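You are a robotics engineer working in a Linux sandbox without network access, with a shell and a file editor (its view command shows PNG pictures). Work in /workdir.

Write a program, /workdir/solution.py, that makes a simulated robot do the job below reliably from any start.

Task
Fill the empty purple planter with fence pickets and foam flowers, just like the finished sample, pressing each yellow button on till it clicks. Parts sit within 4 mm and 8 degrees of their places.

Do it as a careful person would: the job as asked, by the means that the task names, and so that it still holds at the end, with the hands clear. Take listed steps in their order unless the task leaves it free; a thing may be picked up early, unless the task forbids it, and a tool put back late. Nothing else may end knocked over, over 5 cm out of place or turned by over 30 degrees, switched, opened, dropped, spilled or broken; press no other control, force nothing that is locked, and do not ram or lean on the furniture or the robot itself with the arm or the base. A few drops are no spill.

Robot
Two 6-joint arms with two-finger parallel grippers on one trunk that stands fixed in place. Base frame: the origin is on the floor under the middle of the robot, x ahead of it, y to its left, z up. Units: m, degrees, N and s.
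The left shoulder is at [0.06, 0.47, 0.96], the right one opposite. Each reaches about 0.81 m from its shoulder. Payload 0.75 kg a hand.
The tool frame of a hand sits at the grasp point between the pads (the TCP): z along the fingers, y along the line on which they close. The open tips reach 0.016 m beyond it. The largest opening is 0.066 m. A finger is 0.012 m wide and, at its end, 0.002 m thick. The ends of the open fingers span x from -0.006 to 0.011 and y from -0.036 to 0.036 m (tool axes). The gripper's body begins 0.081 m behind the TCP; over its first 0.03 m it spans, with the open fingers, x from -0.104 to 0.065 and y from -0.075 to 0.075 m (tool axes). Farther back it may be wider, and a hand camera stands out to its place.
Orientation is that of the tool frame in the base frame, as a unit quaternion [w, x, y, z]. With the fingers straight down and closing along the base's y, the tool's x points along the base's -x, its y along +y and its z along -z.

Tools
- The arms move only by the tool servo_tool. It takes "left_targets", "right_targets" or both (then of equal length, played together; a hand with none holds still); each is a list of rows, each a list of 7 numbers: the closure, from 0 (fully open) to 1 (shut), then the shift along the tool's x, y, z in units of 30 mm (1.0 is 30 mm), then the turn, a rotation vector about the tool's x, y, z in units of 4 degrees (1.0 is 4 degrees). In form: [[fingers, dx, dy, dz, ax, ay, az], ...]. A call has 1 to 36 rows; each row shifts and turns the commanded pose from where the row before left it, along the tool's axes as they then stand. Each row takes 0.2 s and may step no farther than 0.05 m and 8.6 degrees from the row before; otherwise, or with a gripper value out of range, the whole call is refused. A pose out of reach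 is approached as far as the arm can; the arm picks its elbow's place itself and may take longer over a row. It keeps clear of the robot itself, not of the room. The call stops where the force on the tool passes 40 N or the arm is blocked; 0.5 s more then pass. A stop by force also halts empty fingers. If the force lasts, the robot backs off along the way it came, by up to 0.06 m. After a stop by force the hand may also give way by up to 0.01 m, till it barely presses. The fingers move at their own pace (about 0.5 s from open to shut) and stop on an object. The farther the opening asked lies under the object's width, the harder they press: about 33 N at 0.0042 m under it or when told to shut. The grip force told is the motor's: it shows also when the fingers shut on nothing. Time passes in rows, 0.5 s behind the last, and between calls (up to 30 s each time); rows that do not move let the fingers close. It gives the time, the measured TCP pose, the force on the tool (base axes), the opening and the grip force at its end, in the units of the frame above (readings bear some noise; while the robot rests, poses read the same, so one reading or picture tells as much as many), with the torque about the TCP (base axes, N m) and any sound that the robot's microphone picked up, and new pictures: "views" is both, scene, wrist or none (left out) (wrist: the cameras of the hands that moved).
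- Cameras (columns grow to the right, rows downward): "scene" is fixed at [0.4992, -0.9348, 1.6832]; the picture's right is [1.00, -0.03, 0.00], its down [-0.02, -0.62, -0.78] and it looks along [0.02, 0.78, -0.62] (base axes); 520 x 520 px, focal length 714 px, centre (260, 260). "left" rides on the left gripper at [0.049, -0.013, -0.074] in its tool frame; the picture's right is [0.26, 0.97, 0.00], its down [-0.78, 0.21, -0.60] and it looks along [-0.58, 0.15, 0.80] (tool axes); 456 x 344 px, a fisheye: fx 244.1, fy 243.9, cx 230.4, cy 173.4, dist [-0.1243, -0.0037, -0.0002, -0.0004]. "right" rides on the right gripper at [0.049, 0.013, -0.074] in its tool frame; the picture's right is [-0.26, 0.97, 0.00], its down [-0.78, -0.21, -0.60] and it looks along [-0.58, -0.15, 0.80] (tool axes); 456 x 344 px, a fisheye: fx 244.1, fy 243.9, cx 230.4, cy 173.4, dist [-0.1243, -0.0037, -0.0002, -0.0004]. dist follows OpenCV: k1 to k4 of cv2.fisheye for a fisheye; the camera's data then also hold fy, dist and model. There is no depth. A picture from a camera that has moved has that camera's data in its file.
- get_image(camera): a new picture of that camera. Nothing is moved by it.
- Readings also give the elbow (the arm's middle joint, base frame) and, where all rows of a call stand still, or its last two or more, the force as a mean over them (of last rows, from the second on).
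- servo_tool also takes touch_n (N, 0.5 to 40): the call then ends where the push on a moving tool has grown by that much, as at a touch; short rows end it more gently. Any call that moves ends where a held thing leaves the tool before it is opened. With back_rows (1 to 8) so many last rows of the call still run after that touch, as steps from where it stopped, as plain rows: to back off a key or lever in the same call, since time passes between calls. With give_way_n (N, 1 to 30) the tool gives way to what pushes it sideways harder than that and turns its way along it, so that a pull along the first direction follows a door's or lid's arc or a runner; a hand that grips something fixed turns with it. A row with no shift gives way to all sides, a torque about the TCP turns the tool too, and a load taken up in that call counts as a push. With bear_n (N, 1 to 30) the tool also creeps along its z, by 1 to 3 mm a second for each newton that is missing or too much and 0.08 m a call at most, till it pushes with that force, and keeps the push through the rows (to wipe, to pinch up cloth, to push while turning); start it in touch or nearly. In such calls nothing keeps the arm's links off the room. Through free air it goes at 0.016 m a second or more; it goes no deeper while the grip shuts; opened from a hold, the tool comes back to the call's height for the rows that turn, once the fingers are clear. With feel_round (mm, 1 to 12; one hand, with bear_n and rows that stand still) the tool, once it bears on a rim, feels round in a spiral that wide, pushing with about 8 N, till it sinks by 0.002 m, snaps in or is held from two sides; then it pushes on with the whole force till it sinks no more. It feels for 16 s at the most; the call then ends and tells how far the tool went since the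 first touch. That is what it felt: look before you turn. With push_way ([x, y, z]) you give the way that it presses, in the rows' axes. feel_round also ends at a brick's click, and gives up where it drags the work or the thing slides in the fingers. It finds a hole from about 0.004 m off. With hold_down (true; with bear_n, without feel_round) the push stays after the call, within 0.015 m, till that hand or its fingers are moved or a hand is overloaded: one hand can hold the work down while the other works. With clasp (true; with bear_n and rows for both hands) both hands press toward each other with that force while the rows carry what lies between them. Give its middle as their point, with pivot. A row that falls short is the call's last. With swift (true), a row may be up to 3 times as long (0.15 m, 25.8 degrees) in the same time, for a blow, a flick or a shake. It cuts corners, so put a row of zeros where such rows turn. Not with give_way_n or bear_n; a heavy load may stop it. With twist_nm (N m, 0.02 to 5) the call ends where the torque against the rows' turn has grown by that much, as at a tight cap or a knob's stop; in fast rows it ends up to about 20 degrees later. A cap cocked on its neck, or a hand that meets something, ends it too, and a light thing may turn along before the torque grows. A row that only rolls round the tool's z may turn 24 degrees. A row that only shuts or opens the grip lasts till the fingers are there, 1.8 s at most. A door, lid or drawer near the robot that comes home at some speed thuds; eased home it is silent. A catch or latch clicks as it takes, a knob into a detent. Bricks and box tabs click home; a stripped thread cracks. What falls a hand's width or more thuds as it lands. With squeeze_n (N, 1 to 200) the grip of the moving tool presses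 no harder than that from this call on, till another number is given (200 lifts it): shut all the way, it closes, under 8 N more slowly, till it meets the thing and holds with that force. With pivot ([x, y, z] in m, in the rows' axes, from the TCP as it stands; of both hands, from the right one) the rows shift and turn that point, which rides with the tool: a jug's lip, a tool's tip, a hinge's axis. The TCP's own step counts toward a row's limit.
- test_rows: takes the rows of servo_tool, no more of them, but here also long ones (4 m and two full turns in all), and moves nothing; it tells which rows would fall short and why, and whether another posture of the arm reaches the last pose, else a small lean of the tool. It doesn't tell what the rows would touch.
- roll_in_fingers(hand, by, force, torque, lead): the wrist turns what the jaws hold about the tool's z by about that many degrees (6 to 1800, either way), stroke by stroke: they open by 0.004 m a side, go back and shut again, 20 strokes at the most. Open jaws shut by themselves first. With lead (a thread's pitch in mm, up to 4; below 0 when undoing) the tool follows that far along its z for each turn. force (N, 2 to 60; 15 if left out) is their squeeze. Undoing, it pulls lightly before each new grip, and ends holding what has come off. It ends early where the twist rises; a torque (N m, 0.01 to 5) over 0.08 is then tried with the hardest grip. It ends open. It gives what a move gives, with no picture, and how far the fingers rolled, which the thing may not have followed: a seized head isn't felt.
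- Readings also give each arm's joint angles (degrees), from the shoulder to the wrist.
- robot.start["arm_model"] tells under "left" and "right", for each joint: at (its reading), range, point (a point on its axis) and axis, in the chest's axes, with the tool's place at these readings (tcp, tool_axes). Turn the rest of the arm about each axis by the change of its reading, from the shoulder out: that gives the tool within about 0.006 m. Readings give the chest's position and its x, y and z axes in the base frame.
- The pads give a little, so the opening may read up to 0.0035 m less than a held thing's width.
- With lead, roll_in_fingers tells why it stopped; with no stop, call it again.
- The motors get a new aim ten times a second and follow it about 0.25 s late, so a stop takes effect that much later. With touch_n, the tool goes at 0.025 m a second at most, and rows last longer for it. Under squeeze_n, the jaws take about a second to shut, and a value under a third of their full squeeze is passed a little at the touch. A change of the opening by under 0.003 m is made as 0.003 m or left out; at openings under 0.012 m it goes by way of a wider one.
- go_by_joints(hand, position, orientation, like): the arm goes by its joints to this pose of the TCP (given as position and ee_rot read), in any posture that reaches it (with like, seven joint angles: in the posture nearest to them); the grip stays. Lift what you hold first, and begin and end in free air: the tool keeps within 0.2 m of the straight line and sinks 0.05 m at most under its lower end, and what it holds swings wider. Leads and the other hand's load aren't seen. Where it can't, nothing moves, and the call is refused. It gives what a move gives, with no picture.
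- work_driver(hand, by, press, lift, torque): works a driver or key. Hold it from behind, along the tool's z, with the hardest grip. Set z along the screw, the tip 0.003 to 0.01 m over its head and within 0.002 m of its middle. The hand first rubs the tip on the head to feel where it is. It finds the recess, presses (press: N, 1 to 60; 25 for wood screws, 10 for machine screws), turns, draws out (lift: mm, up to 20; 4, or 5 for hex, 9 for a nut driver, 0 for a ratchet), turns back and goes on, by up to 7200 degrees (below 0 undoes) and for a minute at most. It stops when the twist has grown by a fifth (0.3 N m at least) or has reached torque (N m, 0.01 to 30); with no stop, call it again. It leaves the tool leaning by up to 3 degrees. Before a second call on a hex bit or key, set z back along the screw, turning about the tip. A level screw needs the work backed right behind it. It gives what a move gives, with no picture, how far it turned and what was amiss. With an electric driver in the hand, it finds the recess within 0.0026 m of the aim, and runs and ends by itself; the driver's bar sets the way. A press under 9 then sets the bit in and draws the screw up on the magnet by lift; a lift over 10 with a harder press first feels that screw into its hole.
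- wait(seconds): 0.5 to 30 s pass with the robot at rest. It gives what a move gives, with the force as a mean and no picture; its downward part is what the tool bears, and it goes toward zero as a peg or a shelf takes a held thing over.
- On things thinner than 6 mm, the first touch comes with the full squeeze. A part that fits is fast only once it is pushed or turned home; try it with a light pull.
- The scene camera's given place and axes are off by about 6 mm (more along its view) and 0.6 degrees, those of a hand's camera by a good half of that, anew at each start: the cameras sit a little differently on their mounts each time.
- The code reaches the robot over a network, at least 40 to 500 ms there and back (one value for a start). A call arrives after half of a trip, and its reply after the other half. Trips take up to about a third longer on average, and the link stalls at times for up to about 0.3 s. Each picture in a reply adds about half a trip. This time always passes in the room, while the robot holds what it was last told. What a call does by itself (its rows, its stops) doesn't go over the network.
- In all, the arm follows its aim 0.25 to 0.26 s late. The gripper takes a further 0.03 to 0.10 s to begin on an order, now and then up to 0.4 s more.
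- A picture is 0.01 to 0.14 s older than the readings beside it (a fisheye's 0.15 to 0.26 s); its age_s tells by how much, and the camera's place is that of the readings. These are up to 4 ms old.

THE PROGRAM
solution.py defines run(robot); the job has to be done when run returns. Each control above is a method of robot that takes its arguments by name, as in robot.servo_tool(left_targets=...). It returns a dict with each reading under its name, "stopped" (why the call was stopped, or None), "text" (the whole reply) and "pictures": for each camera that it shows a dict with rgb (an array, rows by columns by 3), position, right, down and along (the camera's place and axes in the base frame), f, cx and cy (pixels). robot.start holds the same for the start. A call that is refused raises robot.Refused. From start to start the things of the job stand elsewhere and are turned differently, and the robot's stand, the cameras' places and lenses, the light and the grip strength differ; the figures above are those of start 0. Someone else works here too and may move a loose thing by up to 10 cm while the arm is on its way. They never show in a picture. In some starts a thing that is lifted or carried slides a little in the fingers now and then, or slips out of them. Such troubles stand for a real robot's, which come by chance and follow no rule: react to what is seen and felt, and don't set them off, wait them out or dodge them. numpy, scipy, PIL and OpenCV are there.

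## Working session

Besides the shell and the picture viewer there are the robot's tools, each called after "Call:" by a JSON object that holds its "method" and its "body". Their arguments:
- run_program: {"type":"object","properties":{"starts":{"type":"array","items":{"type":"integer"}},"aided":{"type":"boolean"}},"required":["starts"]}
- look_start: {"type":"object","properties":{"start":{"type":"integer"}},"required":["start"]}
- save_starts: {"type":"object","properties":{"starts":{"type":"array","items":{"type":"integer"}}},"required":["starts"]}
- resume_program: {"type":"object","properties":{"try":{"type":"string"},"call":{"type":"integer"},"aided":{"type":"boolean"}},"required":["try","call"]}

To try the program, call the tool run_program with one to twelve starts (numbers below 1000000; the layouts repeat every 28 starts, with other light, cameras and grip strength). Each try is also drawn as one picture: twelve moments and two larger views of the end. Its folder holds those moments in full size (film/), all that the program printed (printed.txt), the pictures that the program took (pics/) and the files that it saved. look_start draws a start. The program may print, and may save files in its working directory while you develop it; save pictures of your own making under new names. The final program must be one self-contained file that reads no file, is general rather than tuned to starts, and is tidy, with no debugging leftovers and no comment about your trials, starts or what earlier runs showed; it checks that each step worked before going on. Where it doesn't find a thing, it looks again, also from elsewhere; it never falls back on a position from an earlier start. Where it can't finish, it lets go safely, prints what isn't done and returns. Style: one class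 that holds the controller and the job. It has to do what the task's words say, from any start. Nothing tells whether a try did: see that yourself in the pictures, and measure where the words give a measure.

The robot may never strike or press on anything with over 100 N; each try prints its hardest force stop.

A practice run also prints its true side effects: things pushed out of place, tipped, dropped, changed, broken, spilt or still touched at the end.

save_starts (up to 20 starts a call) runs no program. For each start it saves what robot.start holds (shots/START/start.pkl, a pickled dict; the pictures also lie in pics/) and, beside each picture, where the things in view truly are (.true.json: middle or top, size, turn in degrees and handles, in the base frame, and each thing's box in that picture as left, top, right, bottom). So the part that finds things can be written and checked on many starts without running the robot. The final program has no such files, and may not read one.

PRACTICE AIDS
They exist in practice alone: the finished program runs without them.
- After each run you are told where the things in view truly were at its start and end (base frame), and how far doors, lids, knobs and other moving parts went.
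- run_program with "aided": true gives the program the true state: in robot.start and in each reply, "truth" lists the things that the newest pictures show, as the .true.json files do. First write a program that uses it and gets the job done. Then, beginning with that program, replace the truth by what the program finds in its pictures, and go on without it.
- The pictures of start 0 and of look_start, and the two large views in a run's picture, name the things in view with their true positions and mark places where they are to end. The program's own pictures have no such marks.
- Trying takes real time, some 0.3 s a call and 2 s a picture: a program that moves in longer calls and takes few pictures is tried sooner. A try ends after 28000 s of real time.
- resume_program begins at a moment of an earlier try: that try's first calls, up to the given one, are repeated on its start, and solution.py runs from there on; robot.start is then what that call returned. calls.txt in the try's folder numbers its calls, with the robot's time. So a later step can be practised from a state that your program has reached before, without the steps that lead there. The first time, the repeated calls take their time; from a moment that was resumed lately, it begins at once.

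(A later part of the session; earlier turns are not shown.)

```bash
cd /workdir && cat src/00_head.py
```

```text
"""Fills the empty planter with pickets and flowers so that it matches the sample.

Lengths are in millimetres and angles in radians; poses are 4 x 4 matrices.
"""
from functools import lru_cache
from itertools import permutations, product
from types import SimpleNamespace as Record

import cv2
import numpy as np
from scipy.ndimage import gaussian_filter1d
from scipy.spatial.transform import Rotation
import pickle, time, traceback  #DBG

DEG = np.pi / 180
UP = np.array([0.0, 0.0, 1.0])
HANDS = ("left", "right")

# The arms.
SHOULDERS = {"left": np.array([60.0, 470, 960]), "right": np.array([60.0, -470, 960])}
JOINT_SIGNS = {"left": np.array([-1, 1, 1, -1, 1, -1]), "right": np.ones(6)}
UPPER_ARM, ELBOW_KINK = np.hypot(300, 60), np.arctan2(60, 300)
FOREARM, WRIST_TO_TCP = 300.0, 199.7
JOINT_LOW = np.array([-150, -95, 29, -120, 18, -168]) * DEG
JOINT_HIGH = np.array([150, 67.5, 165, 120, 120, 168]) * DEG
FRICTION_LAG = np.array([0.16, 1.15, 0.5, 0.2, 0.35, 0.35]) * DEG
GRAVITY_SAG = np.array([0, -0.45, 0, 0, 0, 0]) * DEG
FULL_OPENING = 66.0

# The outline of a finger in the tool frame, with y counted from its gripping face.
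FINGER_TIP = np.array([[8.8, 0.66, 17.4], [-1.1, 0.17, 16.3]])
FINGER_FAR, FINGER_NEAR = np.array([-17.2, 4.5, -30]), np.array([13.9, 11.7, -8])
FINGER_ROOT = np.array([[x, y, -52] for x in (-25, 28) for y in (5, 30)])
PAD_X, TIP_Z = 3.9, 16.5

# The hand's bulky parts as boxes in the tool frame: the rail, two cameras and the wrist.
HAND_BOXES = np.array([[(-22, -75, -98), (22, 75, -70)], [(40, -23, -95), (66, 23, -66)],
                       [(-104, -25, -135), (-50, 25, -81)], [(-35, -35, -235), (35, 35, -98)]], float)
HAND_CORNERS = np.array([corner for box in HAND_BOXES for corner in product(*box.T)])

# The things of the job. A rack's frame is in the middle of its top, a part's at its foot.
TABLE = 760.0
SAFE_HEIGHT = TABLE + 158
RACKS = {
    "planter": Record(size=(180, 70, 36), colour="lavender", hole_y=-12, slot_y=24, hole_depth=24, slot_depth=24),
    "holder": Record(size=(190, 80, 22), colour="wood", hole_y=-22, slot_y=20, hole_depth=19, slot_depth=16),
}
HOLE_X, SLOT_X = (-55, 0, 55), (-67.5, -22.5, 22.5, 67.5)
LEAF = np.array([(6.1, -14.0), (10.4, -19.5), (13, -21.4), (24.9, -20.8), (17.8, -13.7), (15, -12.3)])
PICKETS = {"short picket": (100, "blue"), "tall picket": (125, "white")}
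STEMS = {"short stem": (73, "green"), "medium stem": (95, "green"), "tall stem": (120, "green")}
BLOSSOMS = {"red blossom": (8, "red"), "orange blossom": (8, "orange"), "pink blossom": (8, "pink")}
STICKS = {**PICKETS, **STEMS}
PARTS = {**STICKS, **BLOSSOMS, "button": (12, "yellow")}
PIN = 15
WORK_AREA, MAP_STEP = ((150, 720), (-450, 560)), 2

# Colour classes: ranges of hue, saturation and value.
COLOURS = {
    "lavender": ((252, 312), (0.14, 0.7), (0.1, 2)),
    "wood": ((15, 42), (0.2, 0.9), (0.1, 2)),
    "green": ((52, 162), (0.16, 2), (0.04, 2)),
    "blue": ((198, 245), (0.14, 0.8), (0.1, 2)),
    "white": ((-175, 185), (-1, 0.34), (0.22, 2)),
    "red": ((-16, 9), (0.63, 2), (0.42, 2)),
    "orange": ((14, 37), (0.48, 2), (0.55, 2)),
    "pink": ((-46, -12), (0.33, 0.68), (0.58, 2)),
    "yellow": ((34, 68), (0.45, 2), (0.2, 2)),
    "dark": ((-175, 185), (-1, 2), (-1, 0.2)),
}


# ---------------------------------------------------------------- geometry

def unit(vectors):
    return vectors / np.maximum(np.linalg.norm(vectors, axis=-1, keepdims=True), 1e-12)


def spin(vector):
    return Rotation.from_rotvec(vector).as_matrix()


def about(axis, angles):
    """Rotation matrices about the axis with that number."""
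    angles = np.asarray(angles, float)
    first, second = (axis + 1) % 3, (axis + 2) % 3
    matrix = np.zeros(angles.shape + (3, 3))
    matrix[..., axis, axis] = 1
    matrix[..., first, first] = matrix[..., second, second] = np.cos(angles)
    matrix[..., second, first] = np.sin(angles)
    matrix[..., first, second] = -np.sin(angles)
    return matrix


def frame(rotation=np.eye(3), origin=(0, 0, 0)):
    origin = np.asarray(origin, float)
    pose = np.zeros(np.broadcast_shapes(rotation.shape[:-2], origin.shape[:-1]) + (4, 4))
    pose[..., :3, :3], pose[..., :3, 3], pose[..., 3, 3] = rotation, origin, 1
    return pose


def flat_pose(x, y, z, yaw):
    return frame(about(2, yaw), np.stack(np.broadcast_arrays(x, y, z), -1))


def invert(pose):
    rotation = np.swapaxes(pose[..., :3, :3], -1, -2)
    return frame(rotation, -np.einsum("...ij,...j->...i", rotation, pose[..., :3, 3]))


def apply(pose, points):
    return np.asarray(points, float) @ np.swapaxes(pose[..., :3, :3], -1, -2) + (
        pose[:3, 3] if pose.ndim == 2 else pose[..., None, :3, 3])


def shifted(pose, shift):
    return frame(pose[..., :3, :3], pose[..., :3, 3] + shift)


def nudged(pose, twist):
    """The pose shifted and turned about its own origin, both along its parent's axes."""
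    return frame(spin(twist[3:]) @ pose[:3, :3], pose[:3, 3] + twist[:3])


def twist_between(start, end):
    turn = Rotation.from_matrix(end[:3, :3] @ start[:3, :3].T).as_rotvec()
    return np.r_[end[:3, 3] - start[:3, 3], turn]


def yaw_of(pose):
    return np.arctan2(pose[1, 0], pose[0, 0])


def turned(pose, turn, pivot):
    """The pose turned about a point by a rotation vector (or by each of several)."""
    rotation = spin(turn)
    return frame(rotation, pivot - rotation @ pivot) @ pose


def tool_rotation(heading, tilt):
    """Fingers down, leaning by tilt toward heading, with the camera on the lower side."""
    return about(2, heading) @ about(1, -np.asarray(tilt, float)) @ np.diag([-1.0, 1, -1])


def spread(shift, turn, axes=np.eye(3), lever=(0, 0, 0)):
    """A pose's covariance from standard deviations (mm, degrees) along the given axes.

    The lever leads from the point that the pose turns about to its origin."""
    root = np.kron(np.eye(2), axes) * np.r_[np.ones(3) * shift, np.ones(3) * turn * DEG]
    root[:3] += np.cross(root[3:].T, lever).T
    return root @ root.T


# ---------------------------------------------------------------- kinematics

PARKING = {"left": frame(tool_rotation(0.25, 0), (340, 545, 1080)), "right": frame(tool_rotation(-0.25, 0), (340, -545, 1080))}


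def arm_chain(hand, joints):
    """The elbow, the wrist, the tool's pose and the six joint axes."""
    joints = np.asarray(joints, float)
    waist = about(2, joints[..., 0])
    elbow = SHOULDERS[hand] + (waist @ about(1, joints[..., 1] + ELBOW_KINK))[..., 2] * UPPER_ARM
    forearm = waist @ about(1, joints[..., 1] + joints[..., 2])
    wrist = elbow + forearm[..., 2] * FOREARM
    rolled = forearm @ about(2, joints[..., 3])
    tool = rolled @ about(1, joints[..., 4]) @ about(2, joints[..., 5])
    axes = [waist[..., 2], waist[..., 1], waist[..., 1], forearm[..., 2], rolled[..., 1], tool[..., 2]]
    return elbow, wrist, frame(tool, wrist + tool[..., 2] * WRIST_TO_TCP), axes


def tool_pose(hand, joints):
    return arm_chain(hand, joints)[2]


def joints_for(hand, pose):
    """The joint angles for a tool pose; out of reach the elbow comes out straight."""
    rotation = pose[..., :3, :3]
    x, y, z = np.moveaxis(pose[..., :3, 3] - rotation[..., 2] * WRIST_TO_TCP - SHOULDERS[hand], -1, 0)
    waist, radius = np.arctan2(y, x), np.hypot(x, y)
    cosine = np.clip((radius ** 2 + z ** 2 - UPPER_ARM ** 2 - FOREARM ** 2) / (2 * UPPER_ARM * FOREARM), -1, 1)
    bend = np.arccos(cosine)
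    lean = np.arctan2(radius, z) - np.arctan2(FOREARM * np.sin(bend), UPPER_ARM + FOREARM * cosine)
    rest = np.swapaxes(about(2, waist) @ about(1, lean + bend), -1, -2) @ rotation
    return np.stack([waist, lean - ELBOW_KINK, bend + ELBOW_KINK, np.arctan2(rest[..., 1, 2], rest[..., 0, 2]),
                     np.arccos(np.clip(rest[..., 2, 2], -1, 1)), np.arctan2(rest[..., 2, 1], -rest[..., 2, 0])], -1)


def arm_jacobian(hand, joints, point):
    """How a point that rides with the tool shifts and turns with each joint."""
    elbow, wrist, _, axes = arm_chain(hand, joints)
    pivots = np.array([SHOULDERS[hand], SHOULDERS[hand], elbow, wrist, wrist, wrist])
    return np.c_[np.cross(axes, point - pivots), axes].T


# ---------------------------------------------------------------- shapes

def ring(radius, z, centre=(0, 0), count=20):
    angles = np.arange(count) * 2 * np.pi / count
    return np.c_[centre[0] + radius * np.cos(angles), centre[1] + radius * np.sin(angles), np.full(count, z)]


def lathe(*profile, centre=(0, 0)):
    return np.vstack([ring(radius, z, centre) for radius, z in profile])


def petal_centres():
    return ring(15, 0, count=6)[:, [1, 0]]


@lru_cache(None)
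def pieces_of(kind, sunk=0):
    """The convex pieces of a thing, as corner points, without the part that is sunk in a rack."""
    if kind in RACKS:
        length, width, height = RACKS[kind].size
        return [np.array([(a * (length / 2 - x), b * (width / 2 - y), z) for a, b in product((-1, 1), repeat=2)
                          for x, y in ((0, 3), (0.9, 0.9), (3, 0)) for z in (0, -height)])]
    top = PARTS[kind][0]
    if kind in PICKETS:
        outline = [(-10, sunk), (10, sunk), (10, top - 11), (0, top), (-10, top - 11)]
        return [np.array([(x, y, z) for x, z in outline for y in (-2, 2)], float)]
    if kind in STEMS:
        collar = top - PIN
        return [lathe((4, sunk), (4, collar - 6.5)), lathe((4, collar - 6.5), (8, collar - 1), (8, collar)),
                lathe((2, collar), (2, top - 3), (0.8, top))]
    if kind in BLOSSOMS:
        return [lathe((8, 0), (8, top), centre=centre) for centre in petal_centres()] + [lathe((13, 0), (13, top))]
    return [lathe((7, 0), (8.5, 1.5), (8.5, 7.5), (7.3, 10), (5, 11.6), (2, top))]


@lru_cache(None)
def markings_of(kind):
    """Outlines on a thing's top; they have its colour to their right when seen from above."""
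    if kind in BLOSSOMS:
        arcs = [centre + 8 * np.c_[np.cos(angles), np.sin(angles)] for centre in petal_centres()
                for angles in [np.arctan2(*centre[::-1]) + np.linspace(96, -96, 11) * DEG]]
        return [ring(2.9, PARTS[kind][0]), np.c_[np.vstack(arcs), np.full(66, PARTS[kind][0])]]
    if kind not in RACKS:
        return []
    leaf, rack = np.c_[LEAF, np.zeros(len(LEAF))], RACKS[kind]
    slot = np.array([(-10.6, -2.6, 0), (10.6, -2.6, 0), (10.6, 2.6, 0), (-10.6, 2.6, 0)])
    leaves = [side + (x, 0, 0) for x in HOLE_X for side in (leaf, leaf[::-1] * (-1, 1, 1))]
    return ([ring(4.6, 0, (x, rack.hole_y)) for x in HOLE_X] + [slot + (x, rack.slot_y, 0) for x in SLOT_X]
            + (leaves if kind == "planter" else []))


def spins_of(kind):
    """The turns about its own axis after which a part looks the same."""
    count = 2 if kind in PICKETS else 6 if kind in BLOSSOMS else 24
    return frame(about(2, np.arange(count) * 2 * np.pi / count))


def lying_pose(kind, x, y, yaw):
    """The pose of a part on the table; a stick lies with its middle there and its top toward yaw."""
    if kind not in STICKS:
        return flat_pose(x, y, TABLE, yaw)
    length = PARTS[kind][0]
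    rise, height = (4 / (length - PIN), 4) if kind in STEMS else (0, 2)
    rotation = about(2, yaw + np.pi / 2) @ about(0, np.pi / 2 - rise)
    return frame(rotation, np.array([x, y, TABLE + height]) - rotation[:, 2] * (length / 2, length / 2, 0))


def is_upright(pose):
    return pose[2, 2] > 0.9


# ---------------------------------------------------------------- grasps and room for the hand

def grasp(heading, tilt, pad, height, width, cost):
    """A grasp in a part's frame that puts a point of the pads on the part's axis, at that height."""
    rotation = tool_rotation(heading * DEG, tilt * DEG)
    pad = np.array([pad[0], 0.0, pad[1]])
    return Record(pose=frame(rotation, height * UP - rotation @ pad), pad=pad, width=width,
                  opening=max(width + 13, 24 * (width == 8)), cost=cost + 1.2 * (tilt / 35) ** 2)


def tip_grasp(heading, tilt, lowest, width, cost=0.0):
    """A grasp with the very ends of the fingers, which reach down to that height."""
    sine, cosine = np.sin(tilt * DEG), np.cos(tilt * DEG)
    return grasp(heading, tilt, (PAD_X + 2 * sine, 12), lowest + 5.3 * cosine + (5.6 - 2 * sine) * sine, width, cost)


@lru_cache(None)
def grasps_of(kind):
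    top, grasps = PARTS[kind][0], []
    for tilt in (0, 10, 18, 25, 31, 36, 42, 48, 56):
        sine, cosine = np.sin(tilt * DEG), np.cos(tilt * DEG)
        seen = 48 / max(sine - 0.06 * cosine, 0.1)  # held any higher, the foot is out of the picture
        if kind in PICKETS:
            grasps += [grasp(0, tilt, (PAD_X, 9), min(top - 22, seen), 4, 1.0),
                       grasp(90, tilt, (PAD_X, 9), min(top - 25, seen), 20, 0.0)]
        elif kind in STEMS:
            grasps.append(tip_grasp(0, tilt, top - PIN + 1.5, 4))
            height = min(top - PIN - (12 + 8 * cosine + 2.7 * sine) / max(sine - 0.34 * cosine, 0.1), seen)
            if height > 42:  # the shaft, with the collar behind the fingers
                grasps.append(grasp(0, tilt, (PAD_X, 9), height, 8, 0.5))
        elif tilt < 45:
            grasps.append(tip_grasp(90, tilt, 1.2, 42) if kind in BLOSSOMS else tip_grasp(0, tilt, 2.0, 17))
    if kind in STICKS:  # for a stick that lies on the table
        heading, width, height = (90, 20, 56) if kind in PICKETS else (0, 8, min(56, top - PIN - 33))
        grasps += [grasp(heading, tilt, (1, 14.5), height, width, 3.0) if height > 35
                   else tip_grasp(0, tilt, top - PIN + 1.5, 4, 3.0) for tilt in (56, 64)]
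        grasps.append(grasp(heading, 90, (PAD_X, 15), top / 2 - 6, width, 0.0))
    return grasps


def bulk_of(kind, pose):
    """Balls (x, y, z, radius) that fill a part and whatever it overhangs."""
    top = PARTS[kind][0]
    if kind in PICKETS:
        balls = [(x, 0, z, 3) for x in (-7, 0, 7) for z in np.arange(top - 3 - abs(x), 0, -12)]
    elif kind in STEMS:
        balls = [(0, 0, top - 2, 3)] + [(0, 0, z, 8) for z in np.arange(top - PIN - 4, 0, -11)]
    elif kind in BLOSSOMS:
        balls = [(x, y, z, 8) for x, y in petal_centres() for z in np.arange(2, TABLE - pose[2, 3], -14)]
    else:
        balls = [(0, 0, 4, 9)]
    balls = np.array(balls, float)
    return np.c_[apply(pose, balls[:, :3]), balls[:, 3]]


def gaps_to_hand(points, opening):
    """About how far points in the tool frame are from the hand."""
    x, y, z = np.moveaxis(points.astype(np.float32), -1, 0)
    back = np.maximum(17.5 - z, 0)
    excess = [abs(x - 3.6 + 0.045 * back) - np.minimum(5.3 + 0.295 * back, 27),
              abs(y) - opening / 2 - np.minimum(1.2 + 0.45 * back, 28), abs(z + 26) - 43.5]
    squares = sum(np.maximum(side, 0) ** 2 for side in excess)
    for low, high in HAND_BOXES:
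        excess = [np.maximum(abs(value - middle) - half, 0) for value, middle, half
                  in zip((x, y, z), (low + high) / 2, (high - low) / 2)]
        squares = np.minimum(squares, sum(side ** 2 for side in excess))
    return np.sqrt(squares)


def hand_points(opening):
< truncated lines 337-345 >
    return np.linalg.norm(np.maximum(excess, 0), axis=-1)


def crowding(gaps):
    return np.where(gaps < 1.5, np.inf, 6 * (np.maximum(12 - gaps, 0) / 10) ** 2)


def posture_cost(joints):
    """How awkward a posture is: a stretched elbow reads forces badly, a straight wrist turns over."""
    angles = np.moveaxis(joints / DEG, -1, 0)
    cost = (3 * (np.maximum(50 - angles[2], 0) / 20) ** 2 + 1.5 * (np.maximum(38 - angles[4], 0) / 15) ** 2
            + 0.5 * (angles[3] / 90) ** 2 + 0.6 * (angles[5] / 150) ** 4)
    return np.where(np.all((joints > JOINT_LOW) & (joints < JOINT_HIGH), -1), cost, np.inf)


def within_reach(hand, pose, pivot):
    """The tool pose, leant toward the shoulder about a point as far as it takes to reach it."""
    axis = unit(np.cross(pivot - SHOULDERS[hand], UP))
    poses = turned(pose, np.arange(0, 60, 0.5)[:, None] * DEG * axis, pivot)
    return poses[np.argmax(joints_for(hand, poses)[:, 2] > JOINT_LOW[2])]


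# ---------------------------------------------------------------- pictures

def pixels_of(view, points):
    """The pixels of points given in the camera's frame."""
    radius = np.maximum(np.hypot(points[..., 0], points[..., 1]), 1e-9)
    angle = np.arctan2(radius, points[..., 2])
    if view.dist is None:
        reach = np.tan(np.minimum(angle, 1.4))
    else:
        reach = np.where(angle < 1.4, angle * np.polyval([*view.dist[::-1], 1], angle ** 2), 3)
    return view.centre + view.focal * points[..., :2] * (reach / radius)[..., None]


def project(view, points):
    return pixels_of(view, (points - view.pose[:3, 3]) @ view.pose[:3, :3])


def on_plane(view, pixels, height):
    """Where the rays through these pixels meet a level plane."""
    offsets = (np.asarray(pixels, float) - view.centre) / view.focal
    reach = np.linalg.norm(offsets, axis=-1)
    if view.dist is None:
        angle = np.arctan(reach)
    else:
        table = np.linspace(0, 1.45, 300)
        angle = np.interp(reach, table * np.polyval([*view.dist[::-1], 1], table ** 2), table)
    rays = np.concatenate([unit(offsets) * np.sin(angle)[..., None], np.cos(angle)[..., None]], -1)
    rays = rays @ view.pose[:3, :3].T
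    return view.pose[:3, 3] + rays * ((height - view.pose[2, 3]) / np.minimum(rays[..., 2:], -1e-3))


def in_picture(view, pixels, border=4):
    size = np.array(view.rgb.shape[1::-1])
    inside = np.all((pixels >= border) & (pixels < size - 1 - border), -1)
    if view.dist is not None:
        inside &= np.linalg.norm(pixels - view.centre, axis=-1) < 222 - border
    return inside


def sample(image, pixels):
    """Interpolated picture values at an array of pixels."""
    flat = pixels.reshape(-1, 2).astype(np.float32)
    padded = np.resize(flat, (-(-len(flat) // 1000) * 1000, 2)).reshape(-1, 1000, 2)
    values = cv2.remap(image, padded, None, cv2.INTER_LINEAR, borderMode=cv2.BORDER_REPLICATE)
    return values.reshape(-1, *image.shape[2:])[:len(flat)].reshape(pixels.shape[:-1] + image.shape[2:])


def likeness(rgb, colour):
    """How well colours (0 to 255) belong to a class, from 0 to 1."""
    hsv = cv2.cvtColor(rgb.reshape(-1, 1, 3).astype(np.float32) / 255, cv2.COLOR_RGB2HSV).reshape(rgb.shape)
    hues, saturations, values = COLOURS[colour]
    middle = np.mean(hues)
    hue = (hsv[..., 0] - middle + 180) % 360 - 180 + middle
    score = 1
    for value, (low, high), soft in ((hue, hues, 8), (hsv[..., 1], saturations, 0.08), (hsv[..., 2], values, 0.08)):
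        if high - low < 360:
            score = score * np.clip(0.5 + np.minimum(value - low, high - value) / soft, 0, 1)
    return score.astype(np.float32)


def colour_map(view, colour):
    if colour not in view.maps:
        view.maps[colour] = likeness(cv2.GaussianBlur(view.rgb, (0, 0), 0.6), colour)
    return view.maps[colour]


def walk(view, corners, spacing):
    """Points about evenly spaced in the picture along a closed outline, with their directions."""
    steps = np.roll(corners, -1, 0) - corners
    pixels = project(view, corners)
    lengths = np.minimum(np.linalg.norm(np.roll(pixels, -1, 0) - pixels, axis=1), 500) + 1e-6
    ends = np.cumsum(lengths)
    count = max(int(ends[-1] / spacing), 6)
    marks = (np.arange(count) + 0.5) * ends[-1] / count
    side = np.searchsorted(ends, marks)
    share = 1 - (ends[side] - marks) / lengths[side]
    return corners[side] + share[:, None] * steps[side], unit(steps[side])


def silhouettes(view, pieces):
    """The outlines of convex pieces as the camera sees them, clockwise in the picture."""
    outlines = []
    for corners in pieces:
        rays = unit(corners - view.pose[:3, 3])
        ahead = unit(rays.mean(0))
        right = unit(np.cross(ahead, (0.31, 0.83, 0.47)))
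        flat = rays @ np.c_[right, np.cross(ahead, right)] / np.maximum(rays @ ahead, 0.05)[:, None]
        outlines.append(corners[cv2.convexHull(flat.astype(np.float32), returnPoints=False)[:, 0]])
    return outlines


def covered(view, outline, points, margin):
    """Which points are seen within a convex outline that is widened by an angle."""
    rays = outline - view.pose[:3, 3]
    inward = unit(np.cross(rays, np.roll(rays, -1, 0)))
    return np.all(unit(points - view.pose[:3, 3]) @ inward.T > -margin, 1)


def finger_pieces(opening):
    corners = np.vstack([FINGER_TIP, FINGER_FAR, FINGER_NEAR, FINGER_ROOT]) + (0, opening / 2, 0)
    return [corners, corners * (1, -1, 1)]


def finger_edges(opening):
    """Points and directions along those edges of the fingers that the hand's camera sees sharply."""
    points, directions = [], []
    for side in (-1, 1):
        near_tip, far_tip, far, near = finger_pieces(opening)[0][:4] * (1, side, 1)
        for start, end, count in ((near_tip, far_tip, 4), (far_tip, far, 12), (near, near_tip, 10)):
            points.append(start + np.linspace(0.15, 0.85, count)[:, None] * (end - start))
            directions.append(np.tile(-side * unit(end - start), (count, 1)))
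    return np.vstack(points), np.vstack(directions)


def edge_points(view, kind, pose, sunk=0, spacing=3.0):
    """Points and directions along a thing's edges; its own colour lies to their right."""
    if kind == "fingers":
        points, directions = finger_edges(view.opening)
        return apply(pose, points), directions @ pose[:3, :3].T
    pieces = [piece[piece[:, 2] == 0] if kind in RACKS else piece for piece in pieces_of(kind, sunk)]
    outlines = [] if kind in BLOSSOMS else silhouettes(view, [apply(pose, piece) for piece in pieces])
    found = [walk(view, apply(pose, marking), spacing) for marking in markings_of(kind)]
    for outline in outlines:
        points, directions = walk(view, outline, spacing)
        free = np.ones(len(points), bool)
        for other in outlines:
            if other is not outline:
                free &= ~covered(view, other, points, 0.003)
        if sunk:  # the rim of a hole is no edge of the stick in it
            free &= apply(invert(pose), points)[:, 2] > sunk + 0.5
        if kind in RACKS:  # the two edges of a narrow side face can't be told apart
            pixels, normals = edge_normals(view, points, directions)
            side = np.sum((project(view, points - RACKS[kind].size[2] * UP) - pixels) * normals, 1)
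            free &= (side < 0.5) | (side > 8)
        found.append((points[free], directions[free]))
    return [np.vstack(column) for column in zip(*found)]


def edge_normals(view, points, directions):
    """The pixels of edge points and the outward normals there."""
    pixels = project(view, points)
    along = unit(project(view, points + 0.1 * directions) - pixels)
    return pixels, along[:, ::-1] * (1, -1)


def find_edges(view, pixels, normals, kind, reach):
    """The offsets along the normals at which the colour ends, and whether such an edge was seen."""
    offsets = np.arange(-reach - 3, reach + 3.01, 0.5)
    line = pixels[:, None] + offsets[:, None] * normals[:, None]
    across = normals[:, None, ::-1] * (0.8, -0.8)
    profile = sum(sample(view.rgb, line + side * across) for side in (-1, 0, 1)) / 3
    slope = np.linalg.norm(gaussian_filter1d(profile, 1.4, axis=1, order=1, mode="nearest"), axis=2)
    own, brightness = likeness(profile, colour_of(kind)), profile.sum(2) + 1
    inside, outside = np.maximum(own[:, :-12], own[:, 3:-9]), np.minimum(own[:, 12:], own[:, 9:-3])
    if kind in RACKS or kind in BLOSSOMS:  # a top ends at its darker side faces as well
        outside = outside * np.minimum(brightness[:, 10:-2] / brightness[:, 2:-10], 1) ** 4
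    before, here, after = slope[:, 5:-7], slope[:, 6:-6], slope[:, 7:-5]
    score = np.sqrt(here) * inside * (1 - 0.7 * outside) * (here >= before) * (here >= after) * (here > 2.5)
    best = np.argmax(score * np.exp(-0.5 * (offsets[6:-6] / (1.2 * reach)) ** 2), 1)
    before, here, after, score = (value[np.arange(len(best)), best] for value in (before, here, after, score))
    fine = 0.25 * (before - after) / np.minimum(before - 2 * here + after, -1e-6)
    return offsets[6:-6][best] + np.clip(fine, -0.25, 0.25), score > 0.7


def colour_of(kind):
    return "dark" if kind == "fingers" else RACKS[kind].colour if kind in RACKS else PARTS[kind][1]


def hidden(view, points, screens):
    """Which points lie behind one of the screens, which are the outlines of other things."""
    found = np.zeros(len(points), bool)
    distances = np.linalg.norm(points - view.pose[:3, 3], axis=1)
    for outline in screens:
        behind = distances > np.linalg.norm(outline - view.pose[:3, 3], axis=1).min()
        behind &= points[:, 2] < outline[:, 2].max() - 0.5
        if behind.any():
            found |= behind & covered(view, outline, points, 2 / view.focal[0])
    return found


def best_shift(view, kind, pose, shifts, screens=(), sunk=0):
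    """Shifts a thing so that its edges lie best on its colour's borders.

    The score is the mean contrast there; the weight grows with the length of the edges in view."""
    points, directions = edge_points(view, kind, pose, sunk, spacing=4.0)
    every = 1 + len(points) // 150
    points, directions = points[::every], directions[::every]
    if not len(points):
        return Record(pose=pose, score=0.0, weight=0)
    _, normals = edge_normals(view, points, directions)
    pixels = project(view, points + shifts[:, None])
    image, reach = colour_map(view, colour_of(kind)), 2.0 if view.camera in HANDS else 1.4
    contrast = sample(image, pixels - reach * normals) - sample(image, pixels + reach * normals)
    counted = in_picture(view, pixels) & ~hidden(view, points, screens)
    scores = np.sum(contrast * counted, 1) / (0.8 * counted.sum(1) + 0.2 * len(points))
    best = np.argmax(scores - 1e-3 * np.linalg.norm(shifts, axis=1))
    return Record(pose=shifted(pose, shifts[best]), score=scores[best], weight=every * counted[best].sum())


@lru_cache(50)
def grid(*spans, step):
    """Shifts that fill a box with these half widths."""
    return np.array(list(product(*[np.arange(-(span // step), span // step + 1) * step for span in spans])), float)


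def fit_edges(view, kind, pose, prior, screens=(), sunk=0, reaches=(5, 3, 2), expected=None):
    """Lays a thing's edges on those in the picture; prior is the covariance of the expected pose."""
    expected = pose if expected is None else expected
    stiffness = np.linalg.inv(prior)
    result = Record(pose=pose, information=np.zeros((6, 6)), count=0, share=0.0, matched=np.zeros((0, 3)), tried=np.zeros((0, 3)))
    for reach in reaches:
        points, directions = edge_points(view, kind, pose, sunk)
        pixels, normals = edge_normals(view, points, directions)
        free = in_picture(view, pixels) & ~hidden(view, points, screens)
        free &= np.maximum(*sample(view.rgb, pixels + 3 * normals * [[[1]], [[-1]]]).max(2)) > 32  # not in the dark
        if free.sum() < 6:
            break
        local, pixels, normals = apply(invert(pose), points[free]), pixels[free], normals[free]
        offsets, seen = find_edges(view, pixels, normals, kind, reach)
        targets = pixels + offsets[:, None] * normals
        for scale in (reach, reach * 0.6, reach * 0.45):
            points = apply(pose, local)
            pixels = project(view, points)
            errors = np.sum((targets - pixels) * normals, 1)
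            slopes = np.sum((project(view, points + 0.01 * np.eye(3)[:, None]) - pixels) * normals, 2).T / 0.01
            jacobian = np.c_[slopes, np.cross(points - pose[:3, 3], slopes)]
            weighted = jacobian.T * seen / (1 + (errors / scale) ** 2) ** 2 / 0.7 ** 2
            information = weighted @ jacobian
            step = np.linalg.solve(information + stiffness, weighted @ errors - stiffness @ twist_between(expected, pose))
            pose = nudged(pose, step)
        matched = seen & (abs(errors) < 1.0)
        result = Record(pose=pose, information=information, count=len(local), share=matched.mean(), matched=local[matched], tried=local)
        result.dbg = (targets, seen, matched, errors)  #DBG
    return result


def table_response(views, screens, kind):
    """A map of the table that peaks where a part of that kind lies, and the part's yaw there."""
    x, y = np.meshgrid(np.arange(*WORK_AREA[0], MAP_STEP), np.arange(*WORK_AREA[1], MAP_STEP), indexing="ij")
    points = np.c_[x.ravel(), y.ravel(), np.full(x.size, TABLE + (4 if kind in STICKS else 7))]
    total, weights = np.zeros(x.size, np.float32), np.zeros(x.size, np.float32)
    for view, outlines in zip(views, screens):
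        pixels, blocked = project(view, points), np.zeros(view.rgb.shape[:2], np.float32)
        for outline in outlines:
            cv2.fillPoly(blocked, [np.int32(project(view, walk(view, outline, 4)[0]))], 1)
        rays = view.pose[:3, 3] - points
        distances = np.linalg.norm(rays, axis=1)
        weight = np.minimum(view.focal[0] / distances * (rays[:, 2] / distances) ** 1.5, 1) ** 2
        weight *= in_picture(view, pixels) * (1 - sample(blocked, pixels))
        total += weight * sample(colour_map(view, colour_of(kind)), pixels)
        weights += weight
    image = (total / (weights + 0.005)).reshape(x.shape)
    half = (PARTS[kind][0] / 2 if kind in STICKS else 0)
    inner, outer = (7, 14) if kind in PICKETS else (3, 9) if kind in STEMS else (17, 26) if kind in BLOSSOMS else (6, 15)
    span = np.arange(-((half + outer + 8) // MAP_STEP), (half + outer + 8) // MAP_STEP + 1) * MAP_STEP
    yaws, responses = np.arange(0, np.pi, 6 * DEG if half else np.pi), []
    for yaw in yaws:
        along, across = np.tensordot(about(2, -yaw)[:2, :2], np.meshgrid(span, span, indexing="ij"), 1)
        distance = np.hypot(np.maximum(abs(along) - max(half - inner - 3, 0), 0), across)
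        core, surround = distance <= inner, (distance > outer) & (distance < outer + 6)
        responses.append(cv2.filter2D(image, -1, np.float32(core / core.sum() - 1.5 * surround / surround.sum())))
    return np.dstack([x, y, np.max(responses, 0), yaws[np.argmax(responses, 0)]])
```

```bash
cd /workdir && sed -n 335,347p src/00_head.py; cat src/10_class.py src/20_motion.py
```

```text
def hand_points(opening):
    """Points on the lower side of the hand, in the tool frame."""
    fingers = [(x, side * (opening / 2 + 1.2 + 0.45 * back), 17.3 - back) for back in (0, 8, 17, 27, 38)
               for x in (9 + 0.25 * back, -1.5 - 0.34 * back) for side in (-1, 1)]
    return np.vstack([fingers, HAND_CORNERS, [(x, y, -70) for x in (-22, 22) for y in (-38, 38)]])


def gaps_to_rack(points, kind, pose):
    local = apply(invert(pose), points)
    excess = np.concatenate([abs(local[..., :2]) - np.array(RACKS[kind].size[:2]) / 2, local[..., 2:]], -1)
    return np.linalg.norm(np.maximum(excess, 0), axis=-1)



class PlanterJob:
    """The controller and the job."""

    # Where the estimated quantities sit in the state vector.
    OFFSETS = {"left": slice(0, 6), "right": slice(6, 12)}
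    PLAY = {"left": slice(12, 18), "right": slice(18, 24)}
    MOUNT = {"left": slice(24, 30), "right": slice(30, 36), "scene": slice(36, 42)}
    PLACE = {"planter": slice(42, 45), "holder": slice(45, 48), "sample": slice(48, 51)}
    PLAY_SPREAD = np.array([0.04, 0.06, 0.06, 0.12, 0.12, 0.12]) * DEG

    def __init__(self, robot):
        self.robot = robot
        self.state = np.zeros(51)
        self.cov = np.diag(np.r_[np.full(12, 2 * DEG), self.PLAY_SPREAD, self.PLAY_SPREAD,
                                 [4.0] * 3, [0.35 * DEG] * 3, [4.0] * 3, [0.35 * DEG] * 3,
                                 [8.0] * 3, [0.7 * DEG] * 3, [60, 60, 1] * 3] ** 2)
        self.racks, self.arms, self.parts, self.goals, self.ghosts = {}, {}, [], [], []
        self.log = []  #DBG
        self.clock = 0  #DBG
        for hand in HANDS:
            pose = self.read_pose(robot.start, hand)
            mount = invert(pose) @ self.given_pose(robot.start["pictures"][hand])
            self.arms[hand] = Record(joints=None, command=pose, mount=mount, closure=0.0, held=None,
                                     bias=GRAVITY_SAG.copy(), sense=np.zeros(6), parked=False)
        self.absorb_readings(robot.start)

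    def say(self, *words):  #DBG
        with open("dbg.txt", "a") as out:  #DBG
            print("%.0f" % self.clock, *[np.round(w, 2) if isinstance(w, (np.ndarray, float)) else w for w in words], file=out)  #DBG

    # ------------------------------------------------------------ readings

    @staticmethod
    def read_pose(reply, hand):
        rotation = Rotation.from_quat(np.roll(reply[hand + "_ee_rot"], -1)).as_matrix()
        return frame(rotation, np.array(reply[hand + "_position"]) * 1000)

    @staticmethod
    def given_pose(picture):
        left, _, right = np.linalg.svd(np.array([picture["right"], picture["down"], picture["along"]], float).T)
        return frame(left @ right, np.array(picture["position"]) * 1000)

    def absorb_readings(self, reply):
        """Takes over a reply's readings; the play of a joint that has moved is unknown again."""
        self.clock = reply["t"]  #DBG
        for hand, arm in self.arms.items():
            joints = np.delete(reply[hand + "_joint angles"], 2) * DEG * JOINT_SIGNS[hand]
            pose = tool_pose(hand, joints)
            weights = np.r_[[10.0] * 3, [1e3] * 3]
            system = np.vstack([arm_jacobian(hand, joints, pose[:3, 3]) * weights[:, None], np.eye(6) * 2e3])
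            misfit = np.r_[twist_between(pose, self.read_pose(reply, hand)) * weights, np.zeros(6)]
            joints = joints + np.linalg.lstsq(system, misfit, rcond=None)[0]
            if arm.joints is not None:
                play, kept = self.PLAY[hand], np.exp(-abs(joints - arm.joints) / (3 * DEG))
                self.state[play] *= kept
                self.cov[play] *= kept[:, None]
                self.cov[:, play] *= kept
                self.cov[play, play] += np.diag((1 - kept ** 2) * self.PLAY_SPREAD ** 2)
            arm.joints, arm.opening = joints, reply[hand + "_opening"] * 1000
            arm.force = np.array(reply.get(hand + "_mean force", reply[hand + "_force"]))

    def joint_errors(self, hand):
        return self.state[self.OFFSETS[hand]] + self.state[self.PLAY[hand]]

    def true_joints(self, hand):
        return self.arms[hand].joints + self.joint_errors(hand)

    def tool(self, hand):
        return tool_pose(hand, self.true_joints(hand))

    def pose_of(self, thing):
        """A rack's or part's pose in the base frame; a part rides with its hand, rack or stem."""
        if thing.kind in RACKS:
            x, y, yaw = self.state[thing.place]
            return flat_pose(x, y, TABLE + RACKS[thing.kind].size[2], yaw)
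        return self.carrier_pose(thing.carrier) @ thing.pose

    def carrier_pose(self, carrier):
        return np.eye(4) if carrier is None else self.tool(carrier) if carrier in HANDS else self.pose_of(carrier)

    def set_pose(self, part, pose, carrier):
        part.carrier, part.pose = carrier, invert(self.carrier_pose(carrier)) @ pose

    # ------------------------------------------------------------ calibration

    def make_view(self, camera, picture):
        view = Record(camera=camera, rgb=picture["rgb"].astype(np.float32), maps={}, given=self.given_pose(picture),
                      focal=np.array([picture["f"], picture.get("fy", picture["f"])]),
                      centre=np.array([picture["cx"], picture["cy"]]),
                      dist=picture["dist"] if picture.get("model") == "fisheye" else None)
        if camera in HANDS:
            view.joints, view.opening = self.arms[camera].joints, self.arms[camera].opening
        self.place_camera(view)
        return view

    def place_camera(self, view):
        correction = self.state[self.MOUNT[view.camera]]
        if view.camera in HANDS:
            view.tool = tool_pose(view.camera, view.joints + self.joint_errors(view.camera))
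            view.pose = view.tool @ nudged(self.arms[view.camera].mount, correction)
            view.fingers = silhouettes(view, [apply(view.tool, piece) for piece in finger_pieces(view.opening)])
        else:
            view.tool, view.pose, view.fingers = np.eye(4), nudged(view.given, correction), []

    def sensitivity(self, view, rack):
        """A rack's pose (or with None the fingers') and how it seems to move with the state."""
        pose = view.tool if rack is None else self.pose_of(rack)
        axes, lever = view.tool[:3, :3], pose[:3, 3] - view.pose[:3, 3]
        jacobian = np.zeros((6, len(self.state)))
        jacobian[:, self.MOUNT[view.camera]] = -np.block([[axes, np.cross(axes.T, lever).T], [0 * axes, axes]])
        if rack is not None:
            jacobian[:, rack.place] = np.eye(6)[:, [0, 1, 5]]
            if view.camera in HANDS:
                joints = view.joints + self.joint_errors(view.camera)
                moves = -arm_jacobian(view.camera, joints, pose[:3, 3])
                jacobian[:, self.OFFSETS[view.camera]] = jacobian[:, self.PLAY[view.camera]] = moves
        return pose, jacobian

    def learn(self, view, rack, fit, prior):
        """An iterated Kalman update by a fitted pose; False if that contradicts what is known."""
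        seen, axes, before = invert(view.pose) @ fit.pose, view.pose[:3, :3], self.state.copy()
        noise = np.linalg.inv(fit.information + np.linalg.inv(prior) / 4) + spread(0.15, 0.08)
        distance = np.linalg.norm(seen[:3, 3])
        noise[:3, :3] += np.outer(axes @ seen[:3, 3], axes @ seen[:3, 3]) * (0.0015 + 6e-6 * distance) ** 2
        for _ in range(4):
            pose, jacobian = self.sensitivity(view, rack)
            surprise = twist_between(pose, view.pose @ seen) + jacobian @ (self.state - before)
            inverse = np.linalg.inv(jacobian @ self.cov @ jacobian.T + noise)
            gain = self.cov @ jacobian.T @ inverse
            self.state = before + gain @ surprise
            self.place_camera(view)
        fit.chi, fit.surprise = surprise @ inverse @ surprise, surprise  #DBG
        if surprise @ inverse @ surprise > 45:
            self.state = before
            self.place_camera(view)
            return False
        self.cov -= gain @ jacobian @ self.cov
        self.cov = (self.cov + self.cov.T) / 2
        return True

    def loosen(self, rack, shift, turn):
        """Allows for a rack having moved by about that many millimetres and degrees."""
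        self.cov[rack.place, rack.place] += np.diag([shift, shift, turn * DEG]) ** 2

    def expectation(self, view, rack):
        """A rack's expected pose and a generous covariance for fitting it."""
        pose, jacobian = self.sensitivity(view, rack)
        return pose, 4 * jacobian @ self.cov @ jacobian.T + spread(2, 1)

    def calibrate_mount(self, view):
        """Finds where a hand's camera truly sits from the fingers in its picture."""
        pose, prior = self.expectation(view, None)
        start = best_shift(view, "fingers", pose, grid(9, 9, 9, step=1) @ pose[:3, :3].T).pose
        fit = fit_edges(view, "fingers", start, prior, expected=pose)
        return fit.share > 0.6 and self.learn(view, None, fit, prior)

    def screens(self, view, *left_out, racks=False):
        """The outlines of the things that may hide something else in a view."""
        things = [part for part in self.parts if part.pose is not None] + racks * list(self.racks.values())
        pieces = []
        for thing in things:
            if not any(thing is other for other in left_out):
                pose = self.pose_of(thing)
                pieces += [apply(pose, piece) for piece in pieces_of(thing.kind, getattr(thing, "sunk", 0))]
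        pieces = [piece for piece in pieces if in_picture(view, project(view, piece), -30).any()]
        return silhouettes(view, pieces) + view.fingers

    def track(self, view, rack):
        """Refines the calibration and a rack's place; None if the view shows too little of the rack."""
        pose, prior = self.expectation(view, rack)
        corners = apply(pose, pieces_of(rack.kind)[0])
        ray = pose[:3, 3] - view.pose[:3, 3]
        if in_picture(view, project(view, corners)).mean() < 0.2 or -unit(ray)[2] < 0.38:
            return None
        if np.trace(prior[:3, :3]) > 22 ** 2:
            return False
        fit = fit_edges(view, rack.kind, pose, prior, self.screens(view), reaches=(7, 4, 3, 2))
        self.last_fit = fit  #DBG
        if fit.count < 60:
            return None
        if fit.share < 0.7:
            return False
        if self.learn(view, rack, fit, prior):
            return True
        self.loosen(rack, 4, 2)
        return self.learn(view, rack, fit, prior)

    def rack_candidates(self, view, kind, near=None):
        """Fits a rack to each patch of its colour, the best fit first."""
        mask = cv2.morphologyEx(np.uint8(colour_map(view, colour_of(kind)) > 0.5), cv2.MORPH_OPEN, np.ones((2, 2)))
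        count, labels = cv2.connectedComponents(cv2.morphologyEx(mask, cv2.MORPH_CLOSE, np.ones((5, 5))))
        height, fits = TABLE + RACKS[kind].size[2], []
        prior = spread((20, 20, 20 if view.camera in HANDS else 8), (3, 3, 15))
        screens = self.screens(view, *[part for part in self.parts if part.carrier not in HANDS])
        for label in range(1, count):
            pixels = np.argwhere(labels == label)[:, ::-1]
            if len(pixels) < 200:
                continue
            points = on_plane(view, pixels, height - 5)[:, :2]
            middle, sides, angle = cv2.minAreaRect(np.float32(points))
            inside = all(low < value < high for value, (low, high) in zip(middle, WORK_AREA))
            if not (inside and 70 < max(sides) < 330 and min(sides) > 25):
                continue
            if near is not None and np.linalg.norm(middle - near[:2]) > 190:
                continue
            yaw = (angle + 90 * (sides[1] > sides[0])) * DEG
            shifts = grid(20 + abs(max(sides) - 185) // 8 * 4, 20 + abs(min(sides) - 75) // 8 * 4, 0, step=4)
            flips = []
            for flip in (0, np.pi):
                tries = [best_shift(view, kind, flat_pose(*middle, height, turn), shifts @ about(2, turn).T)
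                         for turn in yaw + flip + np.arange(-16, 17, 4) * DEG]
                start = max(tries, key=lambda found: found.score).pose
                flips.append(fit_edges(view, kind, start, prior, screens, reaches=(7, 5, 3, 2, 2)))
            fits.append(max(flips, key=lambda fit: fit.share))
            fits[-1].prior = prior
        return sorted((fit for fit in fits if fit.count >= 60), key=lambda fit: -fit.share)

    def adopt(self, view, rack, fit):
        """Takes a fit for a rack, wherever that was believed to be."""
        state, cov = self.state.copy(), self.cov.copy()
        self.state[rack.place] = *fit.pose[:2, 3], yaw_of(fit.pose)
        self.cov[rack.place] = self.cov[:, rack.place] = 0
        self.loosen(rack, 60, 30)
        if self.learn(view, rack, fit, fit.prior):
            return True
        self.state, self.cov = state, cov
        self.place_camera(view)
        return False

    def unclaimed(self, fits, *left_out):
        """Those fits that are not of another rack."""
        others = [self.pose_of(rack) for rack in self.racks.values() if not any(rack is out for out in left_out)]
        return [fit for fit in fits if all(np.linalg.norm((fit.pose - other)[:2, 3]) > 65 for other in others)]

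    def refind(self, view, rack):
        """Looks for a rack around the place where it was expected."""
        pose = self.pose_of(rack)
        fits = [fit for fit in self.unclaimed(self.rack_candidates(view, rack.kind, pose[:3, 3]), rack)
                if np.linalg.norm(fit.pose[:2, 3] - pose[:2, 3]) < 150 and fit.pose[:2, 0] @ pose[:2, 0] > 0.3]
        for fit in fits[:1]:
            if fit.share > 0.85 and self.learn(view, rack, fit, fit.prior):
                return True
            state = self.state.copy()
            self.state[rack.place] = *fit.pose[:2, 3], yaw_of(fit.pose)
            screens = self.screens(view)
            self.state = state
            again = fit_edges(view, rack.kind, fit.pose, fit.prior, screens, reaches=(3, 2, 2))
            again.prior = fit.prior
            self.say("  refind", fit.share, again.share, again.count, again.pose[:3, 3] - pose[:3, 3])  #DBG
            if again.share > 0.75 and again.count >= 60:
                return self.learn(view, rack, again, fit.prior) or self.adopt(view, rack, again)
        return False

    # ------------------------------------------------------------ motion

    def send(self, hand, commands=(), still=0, look=False, **options):
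        """Plays commanded poses as rows, then rows at rest. Returns the reply."""
        arm, rows = self.arms[hand], []
        for pose in commands:
            step = twist_between(np.eye(4), invert(arm.command) @ pose)
            count = int(max(np.linalg.norm(step[:3]) / 48, np.linalg.norm(step[3:]) / (8.3 * DEG))) + 1
            for share in np.arange(count) / count:
                shift = spin(step[3:] * share).T @ step[:3] / count
                rows.append([arm.closure, *shift / 30, *step[3:] / count / (4 * DEG)])
            arm.command = pose
        rows = np.array(rows + [[arm.closure] + [0] * 6] * (still + 2 * look), float).tolist()
        for first in range(0, len(rows), 36):
            views = "wrist" if look and first + 36 >= len(rows) else "none"
            reply = self.robot.servo_tool(**{hand + "_targets": rows[first:first + 36]}, views=views, **options)
            self.absorb_readings(reply)
            self.log.append(dict(reply, hand=hand, command=arm.command, sense=arm.sense.copy(), options=options, state=self.state.copy()))  #DBG
            notes = [line for line in reply["text"].split("\n") if not line.startswith(("left_", "right_", "chest", "t:", "stops so", "left joints", "right joints"))]  #DBG
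            if notes:  #DBG
                self.say("   >>", *notes)  #DBG
            if "commanded pose is now the measured" in reply["text"]:
                arm.command = tool_pose(hand, arm.joints)
                arm.sense = np.zeros(6)
            if reply["stopped"]:
                break
        return reply

    def follow(self, hand, path, learn=True, **options):
        """Moves through true joint angles, leading each joint by what its friction holds it back."""
        arm, errors = self.arms[hand], self.joint_errors(hand)
        reached, moved, commands = self.true_joints(hand), np.zeros(6, bool), []
        aim = joints_for(hand, arm.command)
        for joints in path:
            going = abs(joints - reached) > 0.04 * DEG
            arm.sense = np.where(going, np.sign(joints - reached), arm.sense)
            reached, moved = np.where(going, joints, reached), moved | going
            aim = np.where(going, joints - errors + arm.bias + arm.sense * FRICTION_LAG, aim)
            commands.append(tool_pose(hand, aim))
        reply = self.send(hand, commands, **options)
        if learn and not reply["stopped"]:
            bias = np.clip(aim - arm.joints - arm.sense * FRICTION_LAG, -2 * DEG, 2 * DEG)
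            arm.bias = np.where(moved, arm.bias + 0.35 * (bias - arm.bias), arm.bias)
        return reply

    def straight(self, hand, start, end, step=25.0):
        """Joint angles along a straight move of the tool."""
        twist = twist_between(start, end)
        count = int(max(np.linalg.norm(twist[:3]) / step, np.linalg.norm(twist[3:]) / (6 * DEG))) + 1
        return joints_for(hand, np.array([nudged(start, twist * (row + 1) / count) for row in range(count)]))

    def glide(self, hand, goal, step=25.0, **options):
        return self.follow(hand, self.straight(hand, self.tool(hand), goal, step), **options)

    def inch(self, hand, point, target, weights=(1, 1, 0.4), **options):
        """One small shift of the command that is meant to bring a point of the tool to a target.

        A joint follows its command only once that leads it by more than its friction."""
        arm, joints, here = self.arms[hand], self.true_joints(hand), apply(self.tool(hand), point)
        lead = joints_for(hand, arm.command) - arm.joints - arm.bias
        ahead, behind = np.maximum(0.6 * FRICTION_LAG - lead, 0), np.minimum(-0.6 * FRICTION_LAG - lead, 0)
        to_joints = np.linalg.inv(arm_jacobian(hand, arm.joints, arm.command[:3, 3]))[:, :3]
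        to_point, best = arm_jacobian(hand, joints, here)[:3], target - here
        for span in (8, 2, 0.5):
            shifts = best + grid(5, 5, 5, step=1) * span / 5
            steps = shifts @ to_joints.T
            misses = here + (steps - np.clip(steps, behind, ahead)) @ to_point.T - target
            costs = np.sum((misses * weights) ** 2, 1) + 0.004 * np.sum((shifts - target + here) ** 2, 1)
            best = shifts[np.argmin(costs)]
        arm.sense = np.clip((lead + to_joints @ best) / FRICTION_LAG, -1, 1)
        return self.send(hand, [shifted(arm.command, best)], **options)

    def settle(self, hand, point, target, tolerance=0.4, tries=10):
        """Inches on till a point of the tool is near its target; returns what is missing."""
        for attempt in range(tries + 1):
            miss = apply(self.tool(hand), point) - target
            if np.linalg.norm(miss * (1, 1, 0.35)) < tolerance or attempt == tries:
                return miss
            self.inch(hand, point, target)

    @staticmethod
    def swing(hand, start, end):
        """Joint angles along a move in which all joints turn evenly."""
        poses = tool_pose(hand, np.linspace(start, end, 9))
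        twists = np.array([twist_between(*pair) for pair in zip(poses, poses[1:])])
        shift, turn = np.linalg.norm(twists.reshape(-1, 2, 3), axis=2).sum(0)
        return np.linspace(start, end, int(max(shift / 32, turn / (6.5 * DEG), abs(end - start).max() / (9 * DEG))) + 2)[1:]

    def lowest_point(self, hand, tool):
        """The lowest point of the hand and of what it holds, with the tool at that pose."""
        arm = self.arms[hand]
        points = hand_points(arm.opening)
        if arm.held:
            points = np.vstack([points, apply(arm.held.pose, np.vstack(pieces_of(arm.held.kind)))])
        points = apply(tool, points)
        return points[np.argmin(points[:, 2])]

    def ascent(self, hand, pose):
        """Tool poses from this one straight up to the safe height, leaning where the reach ends."""
        pivot = pose[:3, 3] if self.arms[hand].held is None else (pose @ self.arms[hand].held.pose)[:3, 3]
        poses, rise = [within_reach(hand, pose, pivot)], 0.0
        while (missing := SAFE_HEIGHT - self.lowest_point(hand, poses[-1])[2]) > 1 and rise < 300:
            rise += min(missing, 12 + rise / 2, 28)
            poses.append(within_reach(hand, shifted(pose, rise * UP), pivot + rise * UP))
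        return poses

    def travel(self, hand, goal):
        """Goes up to the safe height, across, and down to a tool pose."""
        other = HANDS[hand == "left"]
        if not self.arms[other].parked and goal is not PARKING[hand]:
            self.travel(other, PARKING[other])
        self.arms[hand].parked = goal is PARKING[hand]
        for _ in range(3):
            up, down = (joints_for(hand, np.array(self.ascent(hand, pose))) for pose in (self.tool(hand), goal))
            across = [joints_for(hand, self.ascent(hand, tool_pose(hand, joints))[-1])
                      for joints in self.swing(hand, up[-1], down[-1])]
            if not self.follow(hand, [*up[1:], up[-1], *across, *down[::-1]], still=2)["stopped"]:
                return
            self.check_hold(hand)
        raise RuntimeError("the %s arm is blocked" % hand)

    def grip(self, hand, opening, **options):
        self.arms[hand].closure = float(np.clip(1 - opening / FULL_OPENING, 0, 1))
        return self.send(hand, still=4, **options)
```

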